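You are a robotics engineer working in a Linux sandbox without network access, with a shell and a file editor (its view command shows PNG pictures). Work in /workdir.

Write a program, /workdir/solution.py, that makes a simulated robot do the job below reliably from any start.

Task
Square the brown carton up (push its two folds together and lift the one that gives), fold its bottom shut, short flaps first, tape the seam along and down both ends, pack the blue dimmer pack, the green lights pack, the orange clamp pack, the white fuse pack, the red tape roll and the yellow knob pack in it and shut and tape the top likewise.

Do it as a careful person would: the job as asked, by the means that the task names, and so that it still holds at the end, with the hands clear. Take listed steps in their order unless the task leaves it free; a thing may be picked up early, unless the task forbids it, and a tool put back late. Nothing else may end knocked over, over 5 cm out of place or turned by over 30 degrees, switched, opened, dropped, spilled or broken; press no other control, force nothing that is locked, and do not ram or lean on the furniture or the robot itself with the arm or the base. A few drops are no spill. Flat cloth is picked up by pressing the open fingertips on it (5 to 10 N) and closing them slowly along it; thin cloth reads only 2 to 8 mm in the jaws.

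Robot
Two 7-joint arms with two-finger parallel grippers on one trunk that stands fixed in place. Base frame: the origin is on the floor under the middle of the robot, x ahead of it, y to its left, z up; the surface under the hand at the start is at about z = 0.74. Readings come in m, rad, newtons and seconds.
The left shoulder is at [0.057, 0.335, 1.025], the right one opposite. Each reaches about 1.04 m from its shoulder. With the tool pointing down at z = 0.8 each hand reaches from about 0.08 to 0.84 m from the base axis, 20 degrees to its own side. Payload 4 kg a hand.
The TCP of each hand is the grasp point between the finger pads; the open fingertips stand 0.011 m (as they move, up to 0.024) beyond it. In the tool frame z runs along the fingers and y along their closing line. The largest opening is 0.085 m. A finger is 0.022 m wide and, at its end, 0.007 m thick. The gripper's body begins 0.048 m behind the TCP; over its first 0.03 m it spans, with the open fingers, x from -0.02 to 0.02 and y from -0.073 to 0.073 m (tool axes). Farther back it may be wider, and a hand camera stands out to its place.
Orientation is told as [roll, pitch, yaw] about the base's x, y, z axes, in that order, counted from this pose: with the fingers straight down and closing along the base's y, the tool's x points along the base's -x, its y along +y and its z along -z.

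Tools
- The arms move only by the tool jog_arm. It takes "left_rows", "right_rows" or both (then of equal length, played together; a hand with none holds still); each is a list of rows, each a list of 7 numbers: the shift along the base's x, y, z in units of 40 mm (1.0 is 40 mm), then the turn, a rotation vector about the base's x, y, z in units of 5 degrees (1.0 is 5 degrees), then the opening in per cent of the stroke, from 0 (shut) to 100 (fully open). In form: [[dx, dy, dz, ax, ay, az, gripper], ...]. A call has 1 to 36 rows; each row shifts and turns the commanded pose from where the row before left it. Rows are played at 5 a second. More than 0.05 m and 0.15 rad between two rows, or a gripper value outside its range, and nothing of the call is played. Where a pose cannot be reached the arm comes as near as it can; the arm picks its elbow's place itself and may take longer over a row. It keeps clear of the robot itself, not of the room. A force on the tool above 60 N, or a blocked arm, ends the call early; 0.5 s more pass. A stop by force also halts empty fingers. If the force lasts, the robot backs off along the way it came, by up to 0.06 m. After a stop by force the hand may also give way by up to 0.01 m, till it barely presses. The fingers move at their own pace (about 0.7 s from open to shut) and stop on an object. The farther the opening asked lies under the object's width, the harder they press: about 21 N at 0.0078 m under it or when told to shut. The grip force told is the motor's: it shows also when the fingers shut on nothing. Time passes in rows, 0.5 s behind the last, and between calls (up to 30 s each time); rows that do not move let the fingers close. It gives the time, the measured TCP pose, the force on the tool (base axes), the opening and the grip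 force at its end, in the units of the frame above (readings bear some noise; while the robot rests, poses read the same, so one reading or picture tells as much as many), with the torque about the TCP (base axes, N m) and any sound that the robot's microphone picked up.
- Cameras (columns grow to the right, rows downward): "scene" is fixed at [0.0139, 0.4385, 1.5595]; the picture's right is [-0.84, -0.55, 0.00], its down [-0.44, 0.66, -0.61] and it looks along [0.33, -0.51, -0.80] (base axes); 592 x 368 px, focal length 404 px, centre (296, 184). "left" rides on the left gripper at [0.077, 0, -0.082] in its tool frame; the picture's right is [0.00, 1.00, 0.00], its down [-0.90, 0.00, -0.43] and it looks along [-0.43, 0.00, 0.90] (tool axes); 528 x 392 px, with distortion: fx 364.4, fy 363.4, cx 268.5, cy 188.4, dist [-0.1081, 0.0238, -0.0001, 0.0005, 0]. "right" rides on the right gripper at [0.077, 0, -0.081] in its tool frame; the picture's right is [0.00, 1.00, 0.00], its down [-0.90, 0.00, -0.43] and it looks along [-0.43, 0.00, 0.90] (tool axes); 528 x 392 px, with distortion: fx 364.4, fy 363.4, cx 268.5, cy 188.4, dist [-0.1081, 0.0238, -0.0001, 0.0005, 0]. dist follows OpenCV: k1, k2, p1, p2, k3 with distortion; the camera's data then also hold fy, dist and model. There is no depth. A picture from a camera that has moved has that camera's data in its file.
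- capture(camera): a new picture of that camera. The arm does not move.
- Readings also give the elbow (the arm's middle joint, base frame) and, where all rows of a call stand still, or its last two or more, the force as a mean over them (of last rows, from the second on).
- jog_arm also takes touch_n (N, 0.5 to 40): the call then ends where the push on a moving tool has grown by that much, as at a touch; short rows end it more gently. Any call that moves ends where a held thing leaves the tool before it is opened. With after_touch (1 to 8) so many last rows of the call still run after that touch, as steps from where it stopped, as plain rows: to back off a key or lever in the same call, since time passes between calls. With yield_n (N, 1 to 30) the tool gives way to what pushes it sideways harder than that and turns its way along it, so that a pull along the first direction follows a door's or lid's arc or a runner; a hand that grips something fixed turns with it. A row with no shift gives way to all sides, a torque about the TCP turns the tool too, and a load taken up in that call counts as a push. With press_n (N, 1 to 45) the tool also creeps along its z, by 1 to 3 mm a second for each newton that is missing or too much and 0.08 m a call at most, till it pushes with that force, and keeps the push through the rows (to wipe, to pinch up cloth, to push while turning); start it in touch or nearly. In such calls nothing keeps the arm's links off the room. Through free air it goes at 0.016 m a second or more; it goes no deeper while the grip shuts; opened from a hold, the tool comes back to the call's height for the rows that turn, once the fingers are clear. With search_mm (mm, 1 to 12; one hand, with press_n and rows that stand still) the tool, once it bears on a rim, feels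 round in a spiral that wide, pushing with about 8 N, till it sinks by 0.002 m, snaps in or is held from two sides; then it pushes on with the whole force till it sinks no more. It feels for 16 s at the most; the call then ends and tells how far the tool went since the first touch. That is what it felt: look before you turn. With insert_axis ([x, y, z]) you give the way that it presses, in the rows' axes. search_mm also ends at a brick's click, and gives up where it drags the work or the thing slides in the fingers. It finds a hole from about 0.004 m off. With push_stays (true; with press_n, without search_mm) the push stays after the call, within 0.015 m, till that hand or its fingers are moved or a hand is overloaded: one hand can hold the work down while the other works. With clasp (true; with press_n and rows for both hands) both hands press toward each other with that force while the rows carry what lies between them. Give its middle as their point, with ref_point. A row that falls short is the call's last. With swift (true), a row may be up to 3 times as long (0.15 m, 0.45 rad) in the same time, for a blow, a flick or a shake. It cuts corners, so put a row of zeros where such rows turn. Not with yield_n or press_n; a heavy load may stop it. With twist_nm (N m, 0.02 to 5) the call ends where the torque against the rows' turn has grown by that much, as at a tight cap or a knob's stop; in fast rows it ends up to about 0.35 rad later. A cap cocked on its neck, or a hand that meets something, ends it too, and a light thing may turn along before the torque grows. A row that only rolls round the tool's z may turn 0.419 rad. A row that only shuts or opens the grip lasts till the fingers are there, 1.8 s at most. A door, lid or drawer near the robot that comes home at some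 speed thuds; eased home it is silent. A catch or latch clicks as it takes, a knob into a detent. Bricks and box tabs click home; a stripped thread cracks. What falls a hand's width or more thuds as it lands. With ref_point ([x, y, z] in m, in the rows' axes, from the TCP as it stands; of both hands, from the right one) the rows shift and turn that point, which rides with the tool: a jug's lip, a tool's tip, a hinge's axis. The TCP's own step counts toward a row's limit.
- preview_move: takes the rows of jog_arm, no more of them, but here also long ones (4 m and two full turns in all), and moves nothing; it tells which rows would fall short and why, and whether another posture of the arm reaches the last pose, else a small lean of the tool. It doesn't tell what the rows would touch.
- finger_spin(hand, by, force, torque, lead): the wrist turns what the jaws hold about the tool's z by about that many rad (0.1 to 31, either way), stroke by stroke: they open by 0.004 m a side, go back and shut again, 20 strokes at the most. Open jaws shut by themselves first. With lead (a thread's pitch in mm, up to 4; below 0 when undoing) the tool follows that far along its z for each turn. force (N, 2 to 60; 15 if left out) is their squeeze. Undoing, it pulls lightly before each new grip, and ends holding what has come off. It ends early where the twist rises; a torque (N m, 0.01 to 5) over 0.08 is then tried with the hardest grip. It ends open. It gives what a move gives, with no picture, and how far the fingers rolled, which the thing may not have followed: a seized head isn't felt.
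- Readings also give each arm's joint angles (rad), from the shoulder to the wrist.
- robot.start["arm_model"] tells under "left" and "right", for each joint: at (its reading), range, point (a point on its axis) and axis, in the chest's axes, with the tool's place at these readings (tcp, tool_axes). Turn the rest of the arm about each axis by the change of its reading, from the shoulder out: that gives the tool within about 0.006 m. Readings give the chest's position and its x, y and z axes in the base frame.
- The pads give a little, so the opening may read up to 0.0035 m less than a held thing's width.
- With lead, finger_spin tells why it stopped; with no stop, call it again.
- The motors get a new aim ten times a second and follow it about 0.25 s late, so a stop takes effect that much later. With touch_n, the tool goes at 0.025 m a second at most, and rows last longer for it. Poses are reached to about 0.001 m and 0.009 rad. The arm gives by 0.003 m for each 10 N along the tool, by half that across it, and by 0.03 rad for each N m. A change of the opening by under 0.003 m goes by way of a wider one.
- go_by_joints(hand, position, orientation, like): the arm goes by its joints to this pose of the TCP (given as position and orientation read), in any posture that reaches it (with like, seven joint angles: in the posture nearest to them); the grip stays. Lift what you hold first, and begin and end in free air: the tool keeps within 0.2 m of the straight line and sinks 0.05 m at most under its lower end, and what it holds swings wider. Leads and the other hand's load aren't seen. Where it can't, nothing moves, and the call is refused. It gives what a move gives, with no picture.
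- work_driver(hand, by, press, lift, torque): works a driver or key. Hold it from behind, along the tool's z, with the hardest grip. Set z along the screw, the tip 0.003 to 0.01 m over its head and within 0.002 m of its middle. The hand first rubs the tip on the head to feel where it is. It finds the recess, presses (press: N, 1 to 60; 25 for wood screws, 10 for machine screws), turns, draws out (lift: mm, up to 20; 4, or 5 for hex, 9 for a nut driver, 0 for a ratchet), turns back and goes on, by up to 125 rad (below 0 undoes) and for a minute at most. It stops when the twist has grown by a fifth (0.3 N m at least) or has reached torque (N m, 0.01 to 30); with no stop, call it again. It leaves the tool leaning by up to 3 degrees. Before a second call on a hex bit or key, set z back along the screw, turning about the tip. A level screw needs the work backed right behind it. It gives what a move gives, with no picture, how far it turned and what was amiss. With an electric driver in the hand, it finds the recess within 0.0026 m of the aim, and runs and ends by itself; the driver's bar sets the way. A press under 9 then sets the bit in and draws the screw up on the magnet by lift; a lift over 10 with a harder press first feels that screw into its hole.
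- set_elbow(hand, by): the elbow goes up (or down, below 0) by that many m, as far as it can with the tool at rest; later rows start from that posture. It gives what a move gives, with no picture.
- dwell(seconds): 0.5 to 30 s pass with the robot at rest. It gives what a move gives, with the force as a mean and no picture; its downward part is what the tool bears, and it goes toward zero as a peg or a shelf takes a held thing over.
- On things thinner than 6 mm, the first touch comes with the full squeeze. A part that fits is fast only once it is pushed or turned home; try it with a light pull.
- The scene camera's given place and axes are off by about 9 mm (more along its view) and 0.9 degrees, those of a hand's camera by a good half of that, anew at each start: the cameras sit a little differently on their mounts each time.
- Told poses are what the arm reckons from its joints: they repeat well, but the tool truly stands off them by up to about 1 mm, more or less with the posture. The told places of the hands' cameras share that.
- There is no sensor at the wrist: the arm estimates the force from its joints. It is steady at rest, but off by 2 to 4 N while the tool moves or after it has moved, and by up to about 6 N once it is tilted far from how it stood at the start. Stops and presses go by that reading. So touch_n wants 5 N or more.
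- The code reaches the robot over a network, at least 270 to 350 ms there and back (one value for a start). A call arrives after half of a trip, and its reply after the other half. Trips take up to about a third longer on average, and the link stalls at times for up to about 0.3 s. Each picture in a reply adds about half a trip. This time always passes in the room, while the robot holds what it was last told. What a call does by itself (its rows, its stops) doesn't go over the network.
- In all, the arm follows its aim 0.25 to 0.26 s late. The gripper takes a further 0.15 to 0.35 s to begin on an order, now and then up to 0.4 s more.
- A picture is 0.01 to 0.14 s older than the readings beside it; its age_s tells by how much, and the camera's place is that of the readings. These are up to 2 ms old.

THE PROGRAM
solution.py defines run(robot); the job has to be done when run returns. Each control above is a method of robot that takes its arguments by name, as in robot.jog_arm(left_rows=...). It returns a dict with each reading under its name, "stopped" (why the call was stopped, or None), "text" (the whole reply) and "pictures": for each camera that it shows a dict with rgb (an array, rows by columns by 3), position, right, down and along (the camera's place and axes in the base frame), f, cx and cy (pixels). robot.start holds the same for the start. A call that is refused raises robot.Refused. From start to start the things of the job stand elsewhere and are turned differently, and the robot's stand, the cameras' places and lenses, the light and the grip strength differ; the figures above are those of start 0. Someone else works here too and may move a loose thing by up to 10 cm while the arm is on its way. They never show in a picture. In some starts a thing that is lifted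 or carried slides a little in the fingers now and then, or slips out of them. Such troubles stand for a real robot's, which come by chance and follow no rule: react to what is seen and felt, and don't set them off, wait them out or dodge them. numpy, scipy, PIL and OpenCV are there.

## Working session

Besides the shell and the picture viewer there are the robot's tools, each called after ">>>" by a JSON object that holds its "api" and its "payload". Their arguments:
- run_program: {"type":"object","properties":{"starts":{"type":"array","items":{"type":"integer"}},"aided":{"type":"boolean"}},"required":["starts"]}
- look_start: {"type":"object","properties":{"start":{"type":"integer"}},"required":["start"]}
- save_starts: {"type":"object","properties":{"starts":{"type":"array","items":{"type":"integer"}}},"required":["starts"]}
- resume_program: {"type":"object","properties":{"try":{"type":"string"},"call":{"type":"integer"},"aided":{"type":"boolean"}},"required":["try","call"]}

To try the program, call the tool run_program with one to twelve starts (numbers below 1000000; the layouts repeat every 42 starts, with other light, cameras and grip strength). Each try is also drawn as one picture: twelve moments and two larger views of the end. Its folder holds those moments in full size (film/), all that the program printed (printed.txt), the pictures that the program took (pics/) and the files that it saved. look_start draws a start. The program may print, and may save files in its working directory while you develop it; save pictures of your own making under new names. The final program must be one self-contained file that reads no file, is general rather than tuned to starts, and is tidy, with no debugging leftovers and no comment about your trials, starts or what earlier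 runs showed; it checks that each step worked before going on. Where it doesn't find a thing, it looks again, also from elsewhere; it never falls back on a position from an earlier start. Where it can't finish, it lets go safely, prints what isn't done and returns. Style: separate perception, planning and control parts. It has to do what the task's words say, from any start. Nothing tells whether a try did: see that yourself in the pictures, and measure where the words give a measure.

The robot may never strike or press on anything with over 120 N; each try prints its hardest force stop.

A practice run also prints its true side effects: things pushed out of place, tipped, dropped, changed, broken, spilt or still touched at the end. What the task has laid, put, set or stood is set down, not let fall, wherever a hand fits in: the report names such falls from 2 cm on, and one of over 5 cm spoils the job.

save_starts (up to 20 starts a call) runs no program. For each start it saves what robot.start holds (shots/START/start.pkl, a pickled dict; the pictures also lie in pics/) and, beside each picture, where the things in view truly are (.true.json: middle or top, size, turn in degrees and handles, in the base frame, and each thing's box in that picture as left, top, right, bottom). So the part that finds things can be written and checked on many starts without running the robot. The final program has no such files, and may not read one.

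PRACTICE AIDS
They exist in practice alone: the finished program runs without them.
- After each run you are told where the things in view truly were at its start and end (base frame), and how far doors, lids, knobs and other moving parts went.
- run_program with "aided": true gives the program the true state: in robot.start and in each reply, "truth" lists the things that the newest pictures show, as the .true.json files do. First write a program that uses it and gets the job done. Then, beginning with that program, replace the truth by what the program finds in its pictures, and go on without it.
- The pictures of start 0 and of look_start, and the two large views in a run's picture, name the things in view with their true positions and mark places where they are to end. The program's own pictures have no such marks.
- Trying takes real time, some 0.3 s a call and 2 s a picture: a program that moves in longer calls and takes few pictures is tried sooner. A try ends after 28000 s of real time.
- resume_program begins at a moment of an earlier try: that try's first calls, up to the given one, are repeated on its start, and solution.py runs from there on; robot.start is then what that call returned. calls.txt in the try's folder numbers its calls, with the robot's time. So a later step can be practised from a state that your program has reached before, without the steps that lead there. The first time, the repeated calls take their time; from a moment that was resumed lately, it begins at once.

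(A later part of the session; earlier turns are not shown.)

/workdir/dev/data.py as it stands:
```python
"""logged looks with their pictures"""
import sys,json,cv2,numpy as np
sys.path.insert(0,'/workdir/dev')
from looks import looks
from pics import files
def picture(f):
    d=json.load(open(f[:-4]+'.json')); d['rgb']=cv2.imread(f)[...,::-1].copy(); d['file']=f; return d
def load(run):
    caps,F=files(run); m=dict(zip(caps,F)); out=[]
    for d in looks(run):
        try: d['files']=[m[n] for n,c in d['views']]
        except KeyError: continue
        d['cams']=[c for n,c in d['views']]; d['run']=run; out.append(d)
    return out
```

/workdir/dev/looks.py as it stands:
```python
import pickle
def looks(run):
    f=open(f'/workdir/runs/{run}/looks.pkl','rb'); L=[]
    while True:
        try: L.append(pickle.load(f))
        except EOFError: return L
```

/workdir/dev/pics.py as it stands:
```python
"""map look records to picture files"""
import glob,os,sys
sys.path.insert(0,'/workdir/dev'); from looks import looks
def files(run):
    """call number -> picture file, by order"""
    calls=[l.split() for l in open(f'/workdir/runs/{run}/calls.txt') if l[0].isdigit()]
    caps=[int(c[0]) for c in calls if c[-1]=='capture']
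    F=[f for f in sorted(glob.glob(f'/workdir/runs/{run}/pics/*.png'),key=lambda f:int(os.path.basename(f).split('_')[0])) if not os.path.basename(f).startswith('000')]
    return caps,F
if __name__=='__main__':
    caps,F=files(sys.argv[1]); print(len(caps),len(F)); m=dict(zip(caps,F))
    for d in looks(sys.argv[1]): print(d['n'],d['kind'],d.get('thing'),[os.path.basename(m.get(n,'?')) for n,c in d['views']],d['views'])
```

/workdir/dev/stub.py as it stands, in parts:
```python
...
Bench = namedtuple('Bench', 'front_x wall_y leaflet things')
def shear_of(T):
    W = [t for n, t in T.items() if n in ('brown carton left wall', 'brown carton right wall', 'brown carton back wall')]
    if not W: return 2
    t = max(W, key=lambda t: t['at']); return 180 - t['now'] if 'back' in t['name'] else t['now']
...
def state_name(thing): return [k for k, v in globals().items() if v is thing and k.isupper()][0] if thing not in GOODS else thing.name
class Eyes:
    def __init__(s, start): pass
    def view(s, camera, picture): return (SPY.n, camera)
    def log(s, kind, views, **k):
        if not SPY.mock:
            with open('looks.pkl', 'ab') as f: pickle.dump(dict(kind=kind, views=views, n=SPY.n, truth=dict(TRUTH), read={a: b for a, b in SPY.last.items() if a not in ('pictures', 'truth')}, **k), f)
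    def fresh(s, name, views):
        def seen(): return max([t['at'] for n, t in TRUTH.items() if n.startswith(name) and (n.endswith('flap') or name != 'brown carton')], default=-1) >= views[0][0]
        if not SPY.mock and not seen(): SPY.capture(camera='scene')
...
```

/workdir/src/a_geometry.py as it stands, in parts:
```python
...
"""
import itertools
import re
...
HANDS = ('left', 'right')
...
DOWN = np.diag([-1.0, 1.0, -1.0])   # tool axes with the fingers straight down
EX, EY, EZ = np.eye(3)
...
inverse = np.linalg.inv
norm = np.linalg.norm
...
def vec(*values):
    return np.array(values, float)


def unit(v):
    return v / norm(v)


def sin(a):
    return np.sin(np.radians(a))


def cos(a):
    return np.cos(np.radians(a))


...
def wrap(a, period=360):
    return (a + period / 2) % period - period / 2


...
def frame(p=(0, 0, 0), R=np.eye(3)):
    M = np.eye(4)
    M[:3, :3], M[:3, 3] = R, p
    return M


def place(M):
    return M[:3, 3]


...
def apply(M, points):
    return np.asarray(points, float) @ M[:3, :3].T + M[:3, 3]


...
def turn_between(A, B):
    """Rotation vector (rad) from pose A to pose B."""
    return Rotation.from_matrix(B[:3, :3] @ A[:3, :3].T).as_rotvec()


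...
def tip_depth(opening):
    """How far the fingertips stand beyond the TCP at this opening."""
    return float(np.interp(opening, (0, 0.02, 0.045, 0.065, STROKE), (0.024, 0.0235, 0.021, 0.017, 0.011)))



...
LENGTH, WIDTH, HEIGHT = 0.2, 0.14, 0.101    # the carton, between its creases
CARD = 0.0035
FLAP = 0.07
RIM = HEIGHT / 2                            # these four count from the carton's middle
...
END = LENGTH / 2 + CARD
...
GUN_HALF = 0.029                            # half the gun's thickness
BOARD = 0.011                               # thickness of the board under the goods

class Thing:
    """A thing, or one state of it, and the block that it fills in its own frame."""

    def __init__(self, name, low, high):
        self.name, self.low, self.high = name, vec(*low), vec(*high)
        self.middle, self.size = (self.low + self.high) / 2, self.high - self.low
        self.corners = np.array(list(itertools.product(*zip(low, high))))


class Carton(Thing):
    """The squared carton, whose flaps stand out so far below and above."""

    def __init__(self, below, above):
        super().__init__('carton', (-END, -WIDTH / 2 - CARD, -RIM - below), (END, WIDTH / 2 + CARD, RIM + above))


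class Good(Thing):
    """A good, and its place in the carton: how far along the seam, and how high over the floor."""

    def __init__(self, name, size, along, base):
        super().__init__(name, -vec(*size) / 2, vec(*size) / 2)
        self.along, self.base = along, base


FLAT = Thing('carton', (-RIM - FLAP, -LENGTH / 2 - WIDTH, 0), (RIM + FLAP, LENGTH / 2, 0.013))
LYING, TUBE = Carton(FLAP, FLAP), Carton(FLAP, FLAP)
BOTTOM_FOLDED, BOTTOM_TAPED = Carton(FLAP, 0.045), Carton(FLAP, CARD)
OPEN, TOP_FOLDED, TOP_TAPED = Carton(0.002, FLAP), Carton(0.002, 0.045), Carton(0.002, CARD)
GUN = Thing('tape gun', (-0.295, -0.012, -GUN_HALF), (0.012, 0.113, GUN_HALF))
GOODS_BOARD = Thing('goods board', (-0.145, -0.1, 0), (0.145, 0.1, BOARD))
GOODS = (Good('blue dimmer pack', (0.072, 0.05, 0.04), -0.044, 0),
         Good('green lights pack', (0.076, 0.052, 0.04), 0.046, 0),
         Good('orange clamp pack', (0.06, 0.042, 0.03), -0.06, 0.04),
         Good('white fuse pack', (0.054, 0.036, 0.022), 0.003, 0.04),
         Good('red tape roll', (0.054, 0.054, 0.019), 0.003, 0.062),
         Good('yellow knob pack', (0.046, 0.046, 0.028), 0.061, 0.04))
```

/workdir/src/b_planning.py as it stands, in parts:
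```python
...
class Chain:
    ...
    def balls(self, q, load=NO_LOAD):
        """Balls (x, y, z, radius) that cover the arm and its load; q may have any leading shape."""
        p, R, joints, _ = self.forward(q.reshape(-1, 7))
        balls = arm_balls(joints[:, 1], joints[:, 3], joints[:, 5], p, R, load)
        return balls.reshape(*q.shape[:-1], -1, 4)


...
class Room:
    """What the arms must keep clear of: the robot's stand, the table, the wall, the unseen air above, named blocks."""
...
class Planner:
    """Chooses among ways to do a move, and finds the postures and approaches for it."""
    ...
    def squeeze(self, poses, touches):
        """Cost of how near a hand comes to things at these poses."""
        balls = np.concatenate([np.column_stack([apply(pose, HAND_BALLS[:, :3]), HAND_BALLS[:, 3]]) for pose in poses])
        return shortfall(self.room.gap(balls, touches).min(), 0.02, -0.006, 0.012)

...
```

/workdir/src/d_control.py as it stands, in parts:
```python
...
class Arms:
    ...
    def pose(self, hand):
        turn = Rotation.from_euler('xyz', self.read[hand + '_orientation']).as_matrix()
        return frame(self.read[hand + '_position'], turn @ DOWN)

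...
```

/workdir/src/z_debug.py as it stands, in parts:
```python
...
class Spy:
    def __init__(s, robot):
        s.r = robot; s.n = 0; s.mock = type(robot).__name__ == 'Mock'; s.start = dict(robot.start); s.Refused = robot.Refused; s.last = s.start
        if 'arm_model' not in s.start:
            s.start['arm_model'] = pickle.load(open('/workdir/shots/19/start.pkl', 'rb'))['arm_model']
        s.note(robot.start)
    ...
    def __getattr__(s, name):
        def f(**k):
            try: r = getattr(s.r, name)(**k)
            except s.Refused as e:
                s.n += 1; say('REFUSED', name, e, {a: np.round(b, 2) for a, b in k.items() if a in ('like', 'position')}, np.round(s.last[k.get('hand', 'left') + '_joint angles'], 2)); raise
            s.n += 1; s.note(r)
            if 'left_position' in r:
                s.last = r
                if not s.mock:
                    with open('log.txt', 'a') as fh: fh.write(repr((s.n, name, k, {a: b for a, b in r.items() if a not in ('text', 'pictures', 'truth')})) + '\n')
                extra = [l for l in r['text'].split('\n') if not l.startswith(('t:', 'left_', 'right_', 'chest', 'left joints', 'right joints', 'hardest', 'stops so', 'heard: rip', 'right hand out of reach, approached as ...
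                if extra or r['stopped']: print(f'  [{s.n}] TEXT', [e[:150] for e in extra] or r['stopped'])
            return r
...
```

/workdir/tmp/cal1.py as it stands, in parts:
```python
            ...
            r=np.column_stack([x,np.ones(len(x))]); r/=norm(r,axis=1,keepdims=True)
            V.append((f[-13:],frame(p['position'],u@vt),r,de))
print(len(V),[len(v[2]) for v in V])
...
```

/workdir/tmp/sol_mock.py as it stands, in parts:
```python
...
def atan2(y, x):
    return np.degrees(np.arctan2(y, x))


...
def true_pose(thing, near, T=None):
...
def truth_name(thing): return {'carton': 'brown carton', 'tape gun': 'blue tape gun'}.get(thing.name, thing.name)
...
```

```bash
cd /workdir; cat > src/e1_pictures.py <<'E'


# ---------------------------------------------------------------- perception: pictures

BEARINGS = 16                       # directions in which edges are told apart
MARGIN = 24                         # px by which a picture grows when its distortion is taken out


def finger_hulls(opening):
    """Corners (tool frame) of convex parts that cover the fingers and their links."""
    y, z = opening / 2, tip_depth(opening)
    parts = ([(y - 0.002, z + 0.002), (y + 0.01, z + 0.002), (y + 0.016, z - 0.042), (y - 0.002, z - 0.042)],
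             [(y - 0.002, z - 0.036), (y + 0.03, z - 0.036), (0.075, -0.058), (0.005, -0.058)])
    return [np.array([(x, side * a, b) for a, b in part for x in (-0.014, 0.014)]) for part in parts for side in (1, -1)]


@functools.lru_cache(None)
def edge_kernel(bearing):
    """Answers to a short straight edge that runs along this bearing."""
    v, u = np.mgrid[-10:11, -10:11]
    along, across = u * cos(bearing) + v * sin(bearing), v * cos(bearing) - u * sin(bearing)
    kernel = across * np.exp(-(across / 1.1) ** 2 / 2 - (along / 4.5) ** 2 / 2)
    return np.float32(2 * kernel / np.abs(kernel).sum())


class View:
    """One picture without its distortion, the camera's pose, and which pixels the robot leaves clear."""

    def __init__(self, picture):
        u, _, vt = np.linalg.svd(np.column_stack([picture[axis] for axis in ('right', 'down', 'along')]))
        self.told = self.pose = frame(picture['position'], u @ vt)
        lens = np.array([(picture['f'], 0, picture['cx']), (0, picture.get('fy', picture['f']), picture['cy']), (0, 0, 1.0)])
        self.K = lens + MARGIN * np.outer((1, 1, 0), EZ)
        rows, columns = picture['rgb'].shape[:2]
        u, v = cv2.initUndistortRectifyMap(lens, np.array(picture.get('dist', np.zeros(5)), float), None, self.K,
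                                           (columns + 2 * MARGIN, rows + 2 * MARGIN), cv2.CV_32F)
        self.rgb = cv2.remap(np.ascontiguousarray(picture['rgb']), u, v, cv2.INTER_CUBIC, borderMode=cv2.BORDER_REPLICATE)
        self.clear = np.uint8((u > 2) & (u < columns - 3) & (v > 2) & (v < rows - 3))
        self.maps = {}

    def pixels(self, points):
        """Column, row and depth of points in the base frame."""
        u, v, depth = np.moveaxis(apply(inverse(self.pose), points) @ self.K.T, -1, 0)
        return u / np.maximum(depth, 0.005), v / np.maximum(depth, 0.005), depth

    def hide_hull(self, corners):
        u, v, _ = self.pixels(corners)
        cv2.fillConvexPoly(self.clear, cv2.convexHull(np.int32(np.column_stack([u, v]))), 0)

    def hide_balls(self, balls):
        for u, v, depth, radius in zip(*self.pixels(balls[:, :3]), balls[:, 3]):
            if depth > 2 * radius:
                cv2.circle(self.clear, (int(u), int(v)), int(1.1 * radius * self.K[0, 0] / depth), 0, -1)

    def index(self, u, v):
        """Where these pixels lie in a flattened map; those outside come to lie on its empty border."""
        rows, columns = self.clear.shape
        return np.clip(v + 0.5, 0, rows - 1).astype(np.int32) * columns + np.clip(u + 0.5, 0, columns - 1).astype(np.int32)

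    def at(self, image, points):
        return image.reshape(self.clear.size, -1)[self.index(*self.pixels(points)[:2])].squeeze(-1 if image.ndim == 2 else ())

    def edges(self, slack):
        """For each bearing, by how much an edge within `slack` px of a pixel stands out from its surroundings."""
        if 'edges' not in self.maps:
            r, g, b = np.moveaxis(np.log(self.rgb + np.float32(20)), -1, 0)
            image = np.dstack([(r + g + b) / 3, 1.5 * (r - g), 1.2 * (g - b)])
            answers = [norm(cv2.filter2D(image, -1, edge_kernel(180 * i / BEARINGS)), axis=2) for i in range(BEARINGS)]
            level = cv2.GaussianBlur(np.mean(answers, 0), (0, 0), 5)
            self.maps['edges'] = [a * a / (a * a + (0.025 + 1.2 * level) ** 2) for a in answers]
        if slack not in self.maps:
            disc = cv2.getStructuringElement(cv2.MORPH_ELLIPSE, (2 * slack + 1,) * 2)
            wide = [cv2.GaussianBlur(cv2.dilate(a, disc), (0, 0), 0.6 + slack / 3) for a in self.maps['edges']]
            self.maps[slack] = np.array([(a - cv2.blur(a, (31 + 4 * slack,) * 2)) * self.clear for a in wide])
        return self.maps[slack]

    def features(self):
        """Rays (camera frame) to marked points of the picture, and their descriptors."""
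        if 'features' not in self.maps:
            finder = cv2.SIFT_create(1500, contrastThreshold=0.015, enable_precise_upscale=True)
            points, descriptors = finder.detectAndCompute(cv2.cvtColor(self.rgb, cv2.COLOR_RGB2GRAY), cv2.erode(self.clear, np.ones((9, 9))))
            rays = np.reshape([(*point.pt, 1) for point in points], (-1, 3)) @ inverse(self.K).T
            self.maps['features'] = rays / norm(rays, axis=1, keepdims=True), descriptors
        return self.maps['features']


def ray_miss(A, B, a, b):
    """By what angle (rad) the rays a of a camera at A and b of one at B fail to meet."""
    a, b, base = a @ A[:3, :3].T, b @ B[:3, :3].T, unit(place(B) - place(A))
    across_a, across_b = np.cross(base, a), np.cross(base, b)
    return (across_a * b).sum(1) / np.sqrt((across_a ** 2 + across_b ** 2).sum(1))


def mount_error(views):
    """How a hand's camera sits off its told place: so that rays to the same points meet, from all these views."""
    def mount(x):
        return frame(x[:3] * 0.003, Rotation.from_rotvec(x[3:] * 0.005).as_matrix())

    def misses(x):
        return np.concatenate([x] + [ray_miss(A @ mount(x), B @ mount(x), a, b) * 1000 * min(1, np.sqrt(40 / len(a)))
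                                     for A, B, a, b in pairs])

    pairs = []
    for first, second in itertools.combinations(views, 2):
        (a, marks_a), (b, marks_b) = first.features(), second.features()
        if min(len(a), len(b)) < 8 or norm(place(first.told) - place(second.told)) < 0.04:
            continue
        i, j = np.reshape([(m.queryIdx, m.trainIdx) for m, rival in cv2.BFMatcher().knnMatch(marks_a, marks_b, k=2)
                           if m.distance < 0.7 * rival.distance], (-1, 2)).astype(int).T
        good = np.abs(ray_miss(first.told, second.told, a[i], b[j])) < 0.05
        if good.sum() >= 8:
            pairs.append((first.told, second.told, a[i[good]], b[j[good]]))
    x = np.zeros(6)
    for loss in ('soft_l1', 'cauchy'):
        x = optimize.least_squares(misses, x, loss=loss).x
    return mount(x)
E
sed -i 's/^import itertools/import functools\nimport itertools/' src/a_geometry.py
cat > dev/pv.py <<'E'
"""offline perception bench"""
import sys,time,glob,os,pickle
sys.path.insert(0,'/workdir/dev')
from data import *
for _f in sorted(glob.glob('/workdir/src/[a-c]_*.py'))+sorted(glob.glob('/workdir/src/e[0-9]_*.py')): exec(compile(open(_f).read(),_f,'exec'))
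np.set_printoptions(precision=3,suppress=True,linewidth=170)
_s=open('/workdir/dev/stub.py').read(); exec(_s[_s.index('def shear_of'):_s.index('class Eyes')])
_st=pickle.load(open('/workdir/shots/19/start.pkl','rb')); PL=Planner(_st,Room())
def tool(read,h): return frame(read[h+'_position'],Rotation.from_euler('xyz',read[h+'_orientation']).as_matrix()@DOWN)
def mkview(f,cam,read,mount=None):
    v=View(picture(f)); v.file=f; v.cam=cam
    if mount is not None: v.pose=v.told@mount
    if cam!='scene':
        for c in finger_hulls(read[cam+'_width']): v.hide_hull(apply(tool(read,cam),c))
    for h in HANDS:
        if h!=cam: v.hide_balls(PL.chains[h].balls(np.array(read[h+'_joint angles'])))
    return v
def mounts(run):
    f=f'/workdir/runs/{run}/mounts.pkl'
    if not os.path.exists(f):
        L=load(run); M={h:mount_error([mkview(x,c,d['read']) for d in L for x,c in zip(d['files'],d['cams']) if c==h and d['kind'] in('bench','find','tape','calibrate')][:22]) for h in HANDS}
        M['scene']=np.eye(4); pickle.dump(M,open(f,'wb'))
    return pickle.load(open(f,'rb'))
def views(d):
    M=mounts(d['run']); return [mkview(f,c,d['read'],M[c]) for f,c in zip(d['files'],d['cams'])]
def sheet(ims,cols,scale=1,out='/workdir/tmp/m.png'):
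    ims=[cv2.resize(i,None,fx=scale,fy=scale,interpolation=cv2.INTER_AREA) if scale!=1 else i for i in ims]
    H=max(i.shape[0] for i in ims);W=max(i.shape[1] for i in ims)
    ims=[cv2.copyMakeBorder(i,0,H-i.shape[0],0,W-i.shape[1],0) for i in ims]
    while len(ims)%cols: ims.append(np.zeros_like(ims[0]))
    cv2.imwrite(out,np.vstack([np.hstack(ims[i:i+cols]) for i in range(0,len(ims),cols)])[...,::-1])
E
cat > tmp/p1.py <<'E'
exec(open('/workdir/dev/pv.py').read())
L={d['n']:d for d in load('049_start19')}
ims=[]
for n in (9,48,65,92,122,167):
    v=views(L[n])[0]; t=time.time(); E=v.edges(0); print(time.time()-t)
    ims+= [(v.rgb*(0.5+0.5*v.clear[...,None])+np.array([60,0,0])*(1-v.clear[...,None])).astype(np.uint8), np.dstack([np.clip(E.max(0)*330,0,255).astype(np.uint8)]*3)]
sheet(ims,4,0.75)
for h,M in mounts('049_start19').items(): print(h,place(M)*1000,np.degrees(turn_between(np.eye(4),M)))
E
python3 tmp/p1.py
```

```text
0.4695866107940674
0.477710485458374
0.47516322135925293
0.4503016471862793
0.4796867370605469
0.4639718532562256
left [ 6.499 -1.783 -0.703] [-0.03   0.097  0.465]
right [  5.095 -17.476  14.642] [-1.068 -0.003 -0.272]
scene [0. 0. 0.] [0. 0. 0.]
```

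View /workdir/tmp/m.png

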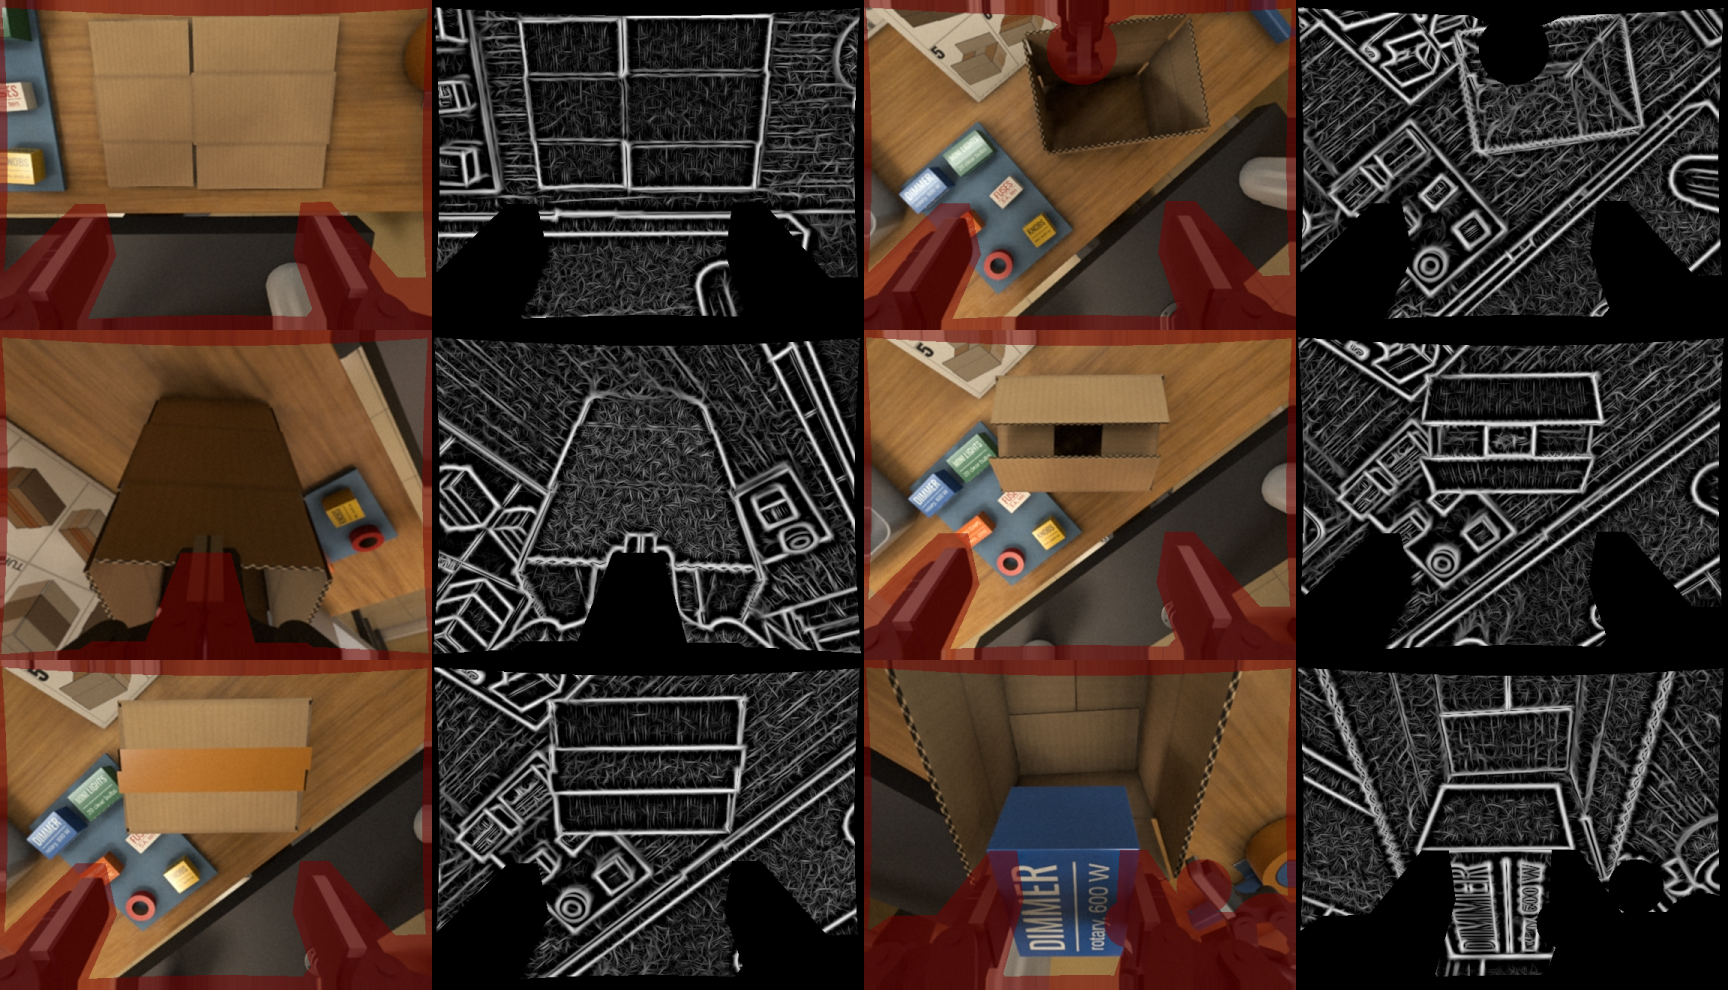

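```bash
cd /workdir; python3 - <<'E'
import re
p='src/e1_pictures.py'; s=open(p).read()
old=s[s.index("    def misses(x):"):s.index("    pairs = []")]
new='''    def misses(x, scatter):
        parts = [(ray_miss(A @ mount(x), B @ mount(x), a, b) / scatter, min(1, 25 / len(a))) for A, B, a, b in pairs]
        return np.concatenate([2 * x] + [np.sign(miss) * np.sqrt(weight * np.log1p(miss ** 2)) for miss, weight in parts])

'''
s=s.replace(old,new)
s=s.replace('''    for loss in ('soft_l1', 'cauchy'):
        x = optimize.least_squares(misses, x, loss=loss).x
''','''    for scatter in (0.008, 0.003, 0.0012):
        x = optimize.least_squares(misses, x, args=(scatter,)).x
''')
s=s.replace('''    parts = ([(y - 0.002, z + 0.002), (y + 0.01, z + 0.002), (y + 0.016, z - 0.042), (y - 0.002, z - 0.042)],
             [(y - 0.002, z - 0.036), (y + 0.03, z - 0.036), (0.075, -0.058), (0.005, -0.058)])''',
'''    parts = ([(y - 0.001, z + 0.005), (y + 0.01, z + 0.005), (y + 0.018, z - 0.042), (y - 0.001, z - 0.042)],
             [(y - 0.001, z - 0.032), (y + 0.04, z - 0.04), (0.075, -0.058), (0.005, -0.058)])''')
open(p,'w').write(s)
p='src/a_geometry.py'; s=open(p).read()
i=s.index('class Thing:')
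s=s[:i]+'''class Thing:
    """A thing, or one state of it, and the block that it fills in its own frame."""

    def __init__(self, name, low, high):
        self.name, self.low, self.high = name, vec(*low), vec(*high)
        self.middle, self.size = (self.low + self.high) / 2, self.high - self.low
        self.corners = np.array(list(itertools.product(*zip(low, high))))


class Carton(Thing):
    """The squared carton: whether its lower end is shut, and how far the flaps of its upper end are folded in."""

    def __init__(self, shut, short, long):
        below, above = 0.002 if shut else FLAP, max(CARD, FLAP * cos(long))
        super().__init__('carton', (-END, -WIDTH / 2 - CARD, -RIM - below), (END, WIDTH / 2 + CARD, RIM + above))
        self.shut, self.short, self.long = shut, short, long


class Good(Thing):
    """A good, and its place in the carton: how far along the seam, and how high over the floor."""

    def __init__(self, name, size, along, base):
        super().__init__(name, -vec(*size) / 2, vec(*size) / 2)
        self.along, self.base = along, base


FLAT = Thing('carton', (-RIM - FLAP, -LENGTH / 2 - WIDTH, 0), (RIM + FLAP, LENGTH / 2, 0.013))
LYING, TUBE = Carton(False, 0, 0), Carton(False, 0, 0)
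BOTTOM_BEGUN, BOTTOM_FOLDED, BOTTOM_TAPED = Carton(False, 90, 0), Carton(False, 90, 48), Carton(False, 90, 90)
OPEN, TOP_BEGUN, TOP_FOLDED, TOP_TAPED = Carton(True, 0, 0), Carton(True, 61, 0), Carton(True, 80, 48), Carton(True, 90, 90)
GUN = Thing('tape gun', (-0.295, -0.012, -GUN_HALF), (0.012, 0.113, GUN_HALF))
GOODS_BOARD = Thing('goods board', (-0.145, -0.1, 0), (0.145, 0.1, BOARD))
'''+s[s.index('GOODS = (Good'):]
open(p,'w').write(s)
E
rm -f runs/*/mounts.pkl
cat > tmp/p2.py <<'E'
exec(open('/workdir/dev/pv.py').read())
# colour statistics of the goods' tops, the board and the gun
S={}
for run in ('049_start19','049_start37','049_start26','048_start0','047_start12','047_start22'):
    for d in load(run):
        if d['kind'] not in('bench','find') or d['n']>160: continue
        for v in [mkview(f,c,d['read']) for f,c in zip(d['files'],d['cams'])]:
            hsv=cv2.cvtColor(v.rgb.astype(np.float32)/255,cv2.COLOR_RGB2HSV)
            for g in (*GOODS,GOODS_BOARD,GUN):
                t=d['truth'].get(truth_name(g))
                if not t or t['at']<d['views'][0][0]: continue
                P=true_pose(g,None,d['truth']); a=np.arange(0,360,15)
                if g is GUN: sets={'hub':np.column_stack([-0.105+0.025*cos(a),0.058+0.025*sin(a),0*a+.029]),'roll':np.column_stack([-0.105+0.047*cos(a),0.058+0.047*sin(a),0*a+.024])}
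                elif g is GOODS_BOARD: sets={'board':np.column_stack([0.14*cos(a)*np.abs(cos(a))**3,0.02*sin(a),0*a+.011])}
                elif 'roll' in g.name: sets={g.name:np.column_stack([0.021*cos(a),0.021*sin(a),0*a+g.high[2]])}
                else: sets={g.name:np.column_stack([0.7*g.high[0]*cos(a),0.7*g.high[1]*sin(a),0*a+g.high[2]])}
                for n,p in sets.items():
                    p=apply(P,p)
                    if v.at(v.clear,p).all(): S.setdefault(n,[]).append(np.median(np.column_stack([wrap(v.at(hsv,p)[:,0]-120)+120,v.at(hsv,p)[:,1:]]),0))
for n,s in S.items(): print(n,len(s),*[np.percentile(np.array(s)[:,i],(3,15,50,85,97)).round(2) for i in range(3)])
E
python3 tmp/p2.py
```

```text
blue dimmer pack 29 [195.47 212.71 215.73 218.59 220.63] [0.11 0.14 0.23 0.33 0.41] [0.5  0.58 0.74 0.85 0.91]
green lights pack 39 [ 97.68 107.47 117.69 125.51 126.7 ] [0.1  0.12 0.2  0.37 0.48] [0.35 0.38 0.56 0.75 0.83]
orange clamp pack 16 [17.7  18.16 20.9  22.27 24.91] [0.29 0.35 0.54 0.63 0.7 ] [0.56 0.81 0.88 0.95 0.99]
white fuse pack 42 [22.62 23.62 28.35 34.71 52.28] [0.13 0.15 0.23 0.27 0.31] [0.5  0.71 0.87 0.98 1.  ]
red tape roll 30 [  2.87   3.7    5.92 126.89 203.37] [0.22 0.25 0.52 0.66 0.73] [0.31 0.43 0.66 0.81 0.85]
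yellow knob pack 49 [36.02 38.58 41.1  43.19 46.67] [0.29 0.45 0.64 0.8  0.84] [0.52 0.63 0.81 0.94 1.  ]
board 8 [200.   200.14 203.18 204.19 206.8 ] [0.15 0.16 0.21 0.24 0.24] [0.33 0.35 0.39 0.43 0.45]
hub 17 [119.89 212.92 213.79 214.85 217.03] [0.25 0.3  0.41 0.49 0.56] [0.34 0.36 0.4  0.48 0.53]
roll 16 [24.47 25.21 27.45 29.37 30.74] [0.45 0.58 0.68 0.76 0.77] [0.39 0.46 0.55 0.59 0.67]
```

```bash
cd /workdir; cat > tmp/p3.py <<'E'
exec(open('/workdir/dev/pv.py').read())
def chroma(rgb):
    r,g,b=np.moveaxis(np.log(rgb+np.float32(6)),-1,0); return np.dstack([r-(g+b)/2,0.866*(g-b)])
S={};W=[]
for i in range(44):
    st=pickle.load(open(f'shots/{i}/start.pkl','rb'))
    for c in ('left','right','scene'):
        f=f'shots/{i}/pics/000_{c}.png'; v=mkview(f,c,st); T={t['name']:dict(t,at=0) for t in (lambda j:j if isinstance(j,list) else j['things'])(json.load(open(f[:-4]+'.true.json')))}
        C=chroma(cv2.GaussianBlur(v.rgb,(0,0),1)); hue=atan2(C[...,1],C[...,0]); sat=norm(C,axis=2)
        m=(np.abs(hue-38)<16)&(sat>0.55)&(v.clear>0)&(v.rgb.max(2)>60); wood=np.median(C[m],0); W.append([c=='scene',*wood,m.mean()])
        for g in (*GOODS,GOODS_BOARD,GUN):
            if truth_name(g) not in T: continue
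            P=true_pose(g,None,T); a=np.arange(0,360,15)
            if g is GUN: sets={'hub':np.column_stack([-0.105+0.022*cos(a),0.058+0.022*sin(a),0*a+.029])}
            elif g is GOODS_BOARD: sets={'board':np.column_stack([0.12*cos(a),0.01*sin(a),0*a+.011])}
            elif 'roll' in g.name: sets={g.name:np.column_stack([0.021*cos(a),0.021*sin(a),0*a+g.high[2]])}
            else: sets={g.name:np.column_stack([0.6*g.high[0]*cos(a),0.6*g.high[1]*sin(a),0*a+g.high[2]])}
            for n,p in sets.items():
                p=apply(P,p)
                if c!='scene' and v.at(v.clear,p).mean()>0.9: S.setdefault(n,[]).append([*np.median(v.at(C,p),0),*wood])
W=np.array(W); print('wood',np.percentile(W[W[:,0]==0,1:],(2,15,50,85,98),0).T)
w0=np.median(W[:,1:3],0)
for n,s in S.items():
    s=np.array(s); raw=s[:,:2]-(0.2,0.11); wb=raw-0.7*(s[:,2:]-w0)
    print(n,len(s),*[np.percentile(x,(2,15,50,85,98)).round(k) for c in (raw,wb) for x,k in ((wrap(atan2(c[:,1],c[:,0])-120)+120,0),(norm(c,axis=1),2))])
E
python3 tmp/p3.py
```

```text
wood [[0.488 0.538 0.567 0.592 0.645]
 [0.367 0.414 0.435 0.455 0.488]
 [0.264 0.316 0.391 0.519 0.584]]
blue dimmer pack 38 [208. 209. 211. 213. 214.] [0.32 0.39 0.49 0.62 0.76] [209. 210. 211. 212. 213.] [0.33 0.41 0.5  0.63 0.75]
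green lights pack 38 [143. 161. 171. 181. 190.] [0.22 0.26 0.32 0.42 0.57] [150. 161. 172. 182. 190.] [0.23 0.27 0.31 0.43 0.56]
orange clamp pack 29 [-10.  23.  29.  33. 114.] [0.05 0.17 0.55 0.87 1.05] [  3.  22.  29.  33. 112.] [0.07 0.14 0.57 0.85 1.03]
white fuse pack 33 [-28.   1. 182. 239. 286.] [0.01 0.02 0.04 0.08 0.2 ] [-41.   3. 208. 242. 276.] [0.01 0.02 0.05 0.09 0.2 ]
red tape roll 10 [-14.  -3.  -0.   2.   4.] [0.35 0.7  0.89 0.99 1.06] [-19.  -3.  -0.   1.   2.] [0.33 0.66 0.86 1.   1.03]
board 9 [202. 202. 205. 206. 206.] [0.35 0.38 0.45 0.48 0.54] [204. 204. 205. 206. 206.] [0.44 0.45 0.47 0.49 0.5 ]
yellow knob pack 11 [53. 55. 56. 60. 69.] [0.2  0.43 1.15 1.23 1.47] [55. 55. 56. 58. 70.] [0.18 0.43 1.1  1.24 1.4 ]
hub 2 [209. 209. 209. 209. 209.] [0.7  0.71 0.73 0.76 0.77] [208. 208. 209. 209. 209.] [0.73 0.74 0.75 0.76 0.77]
```

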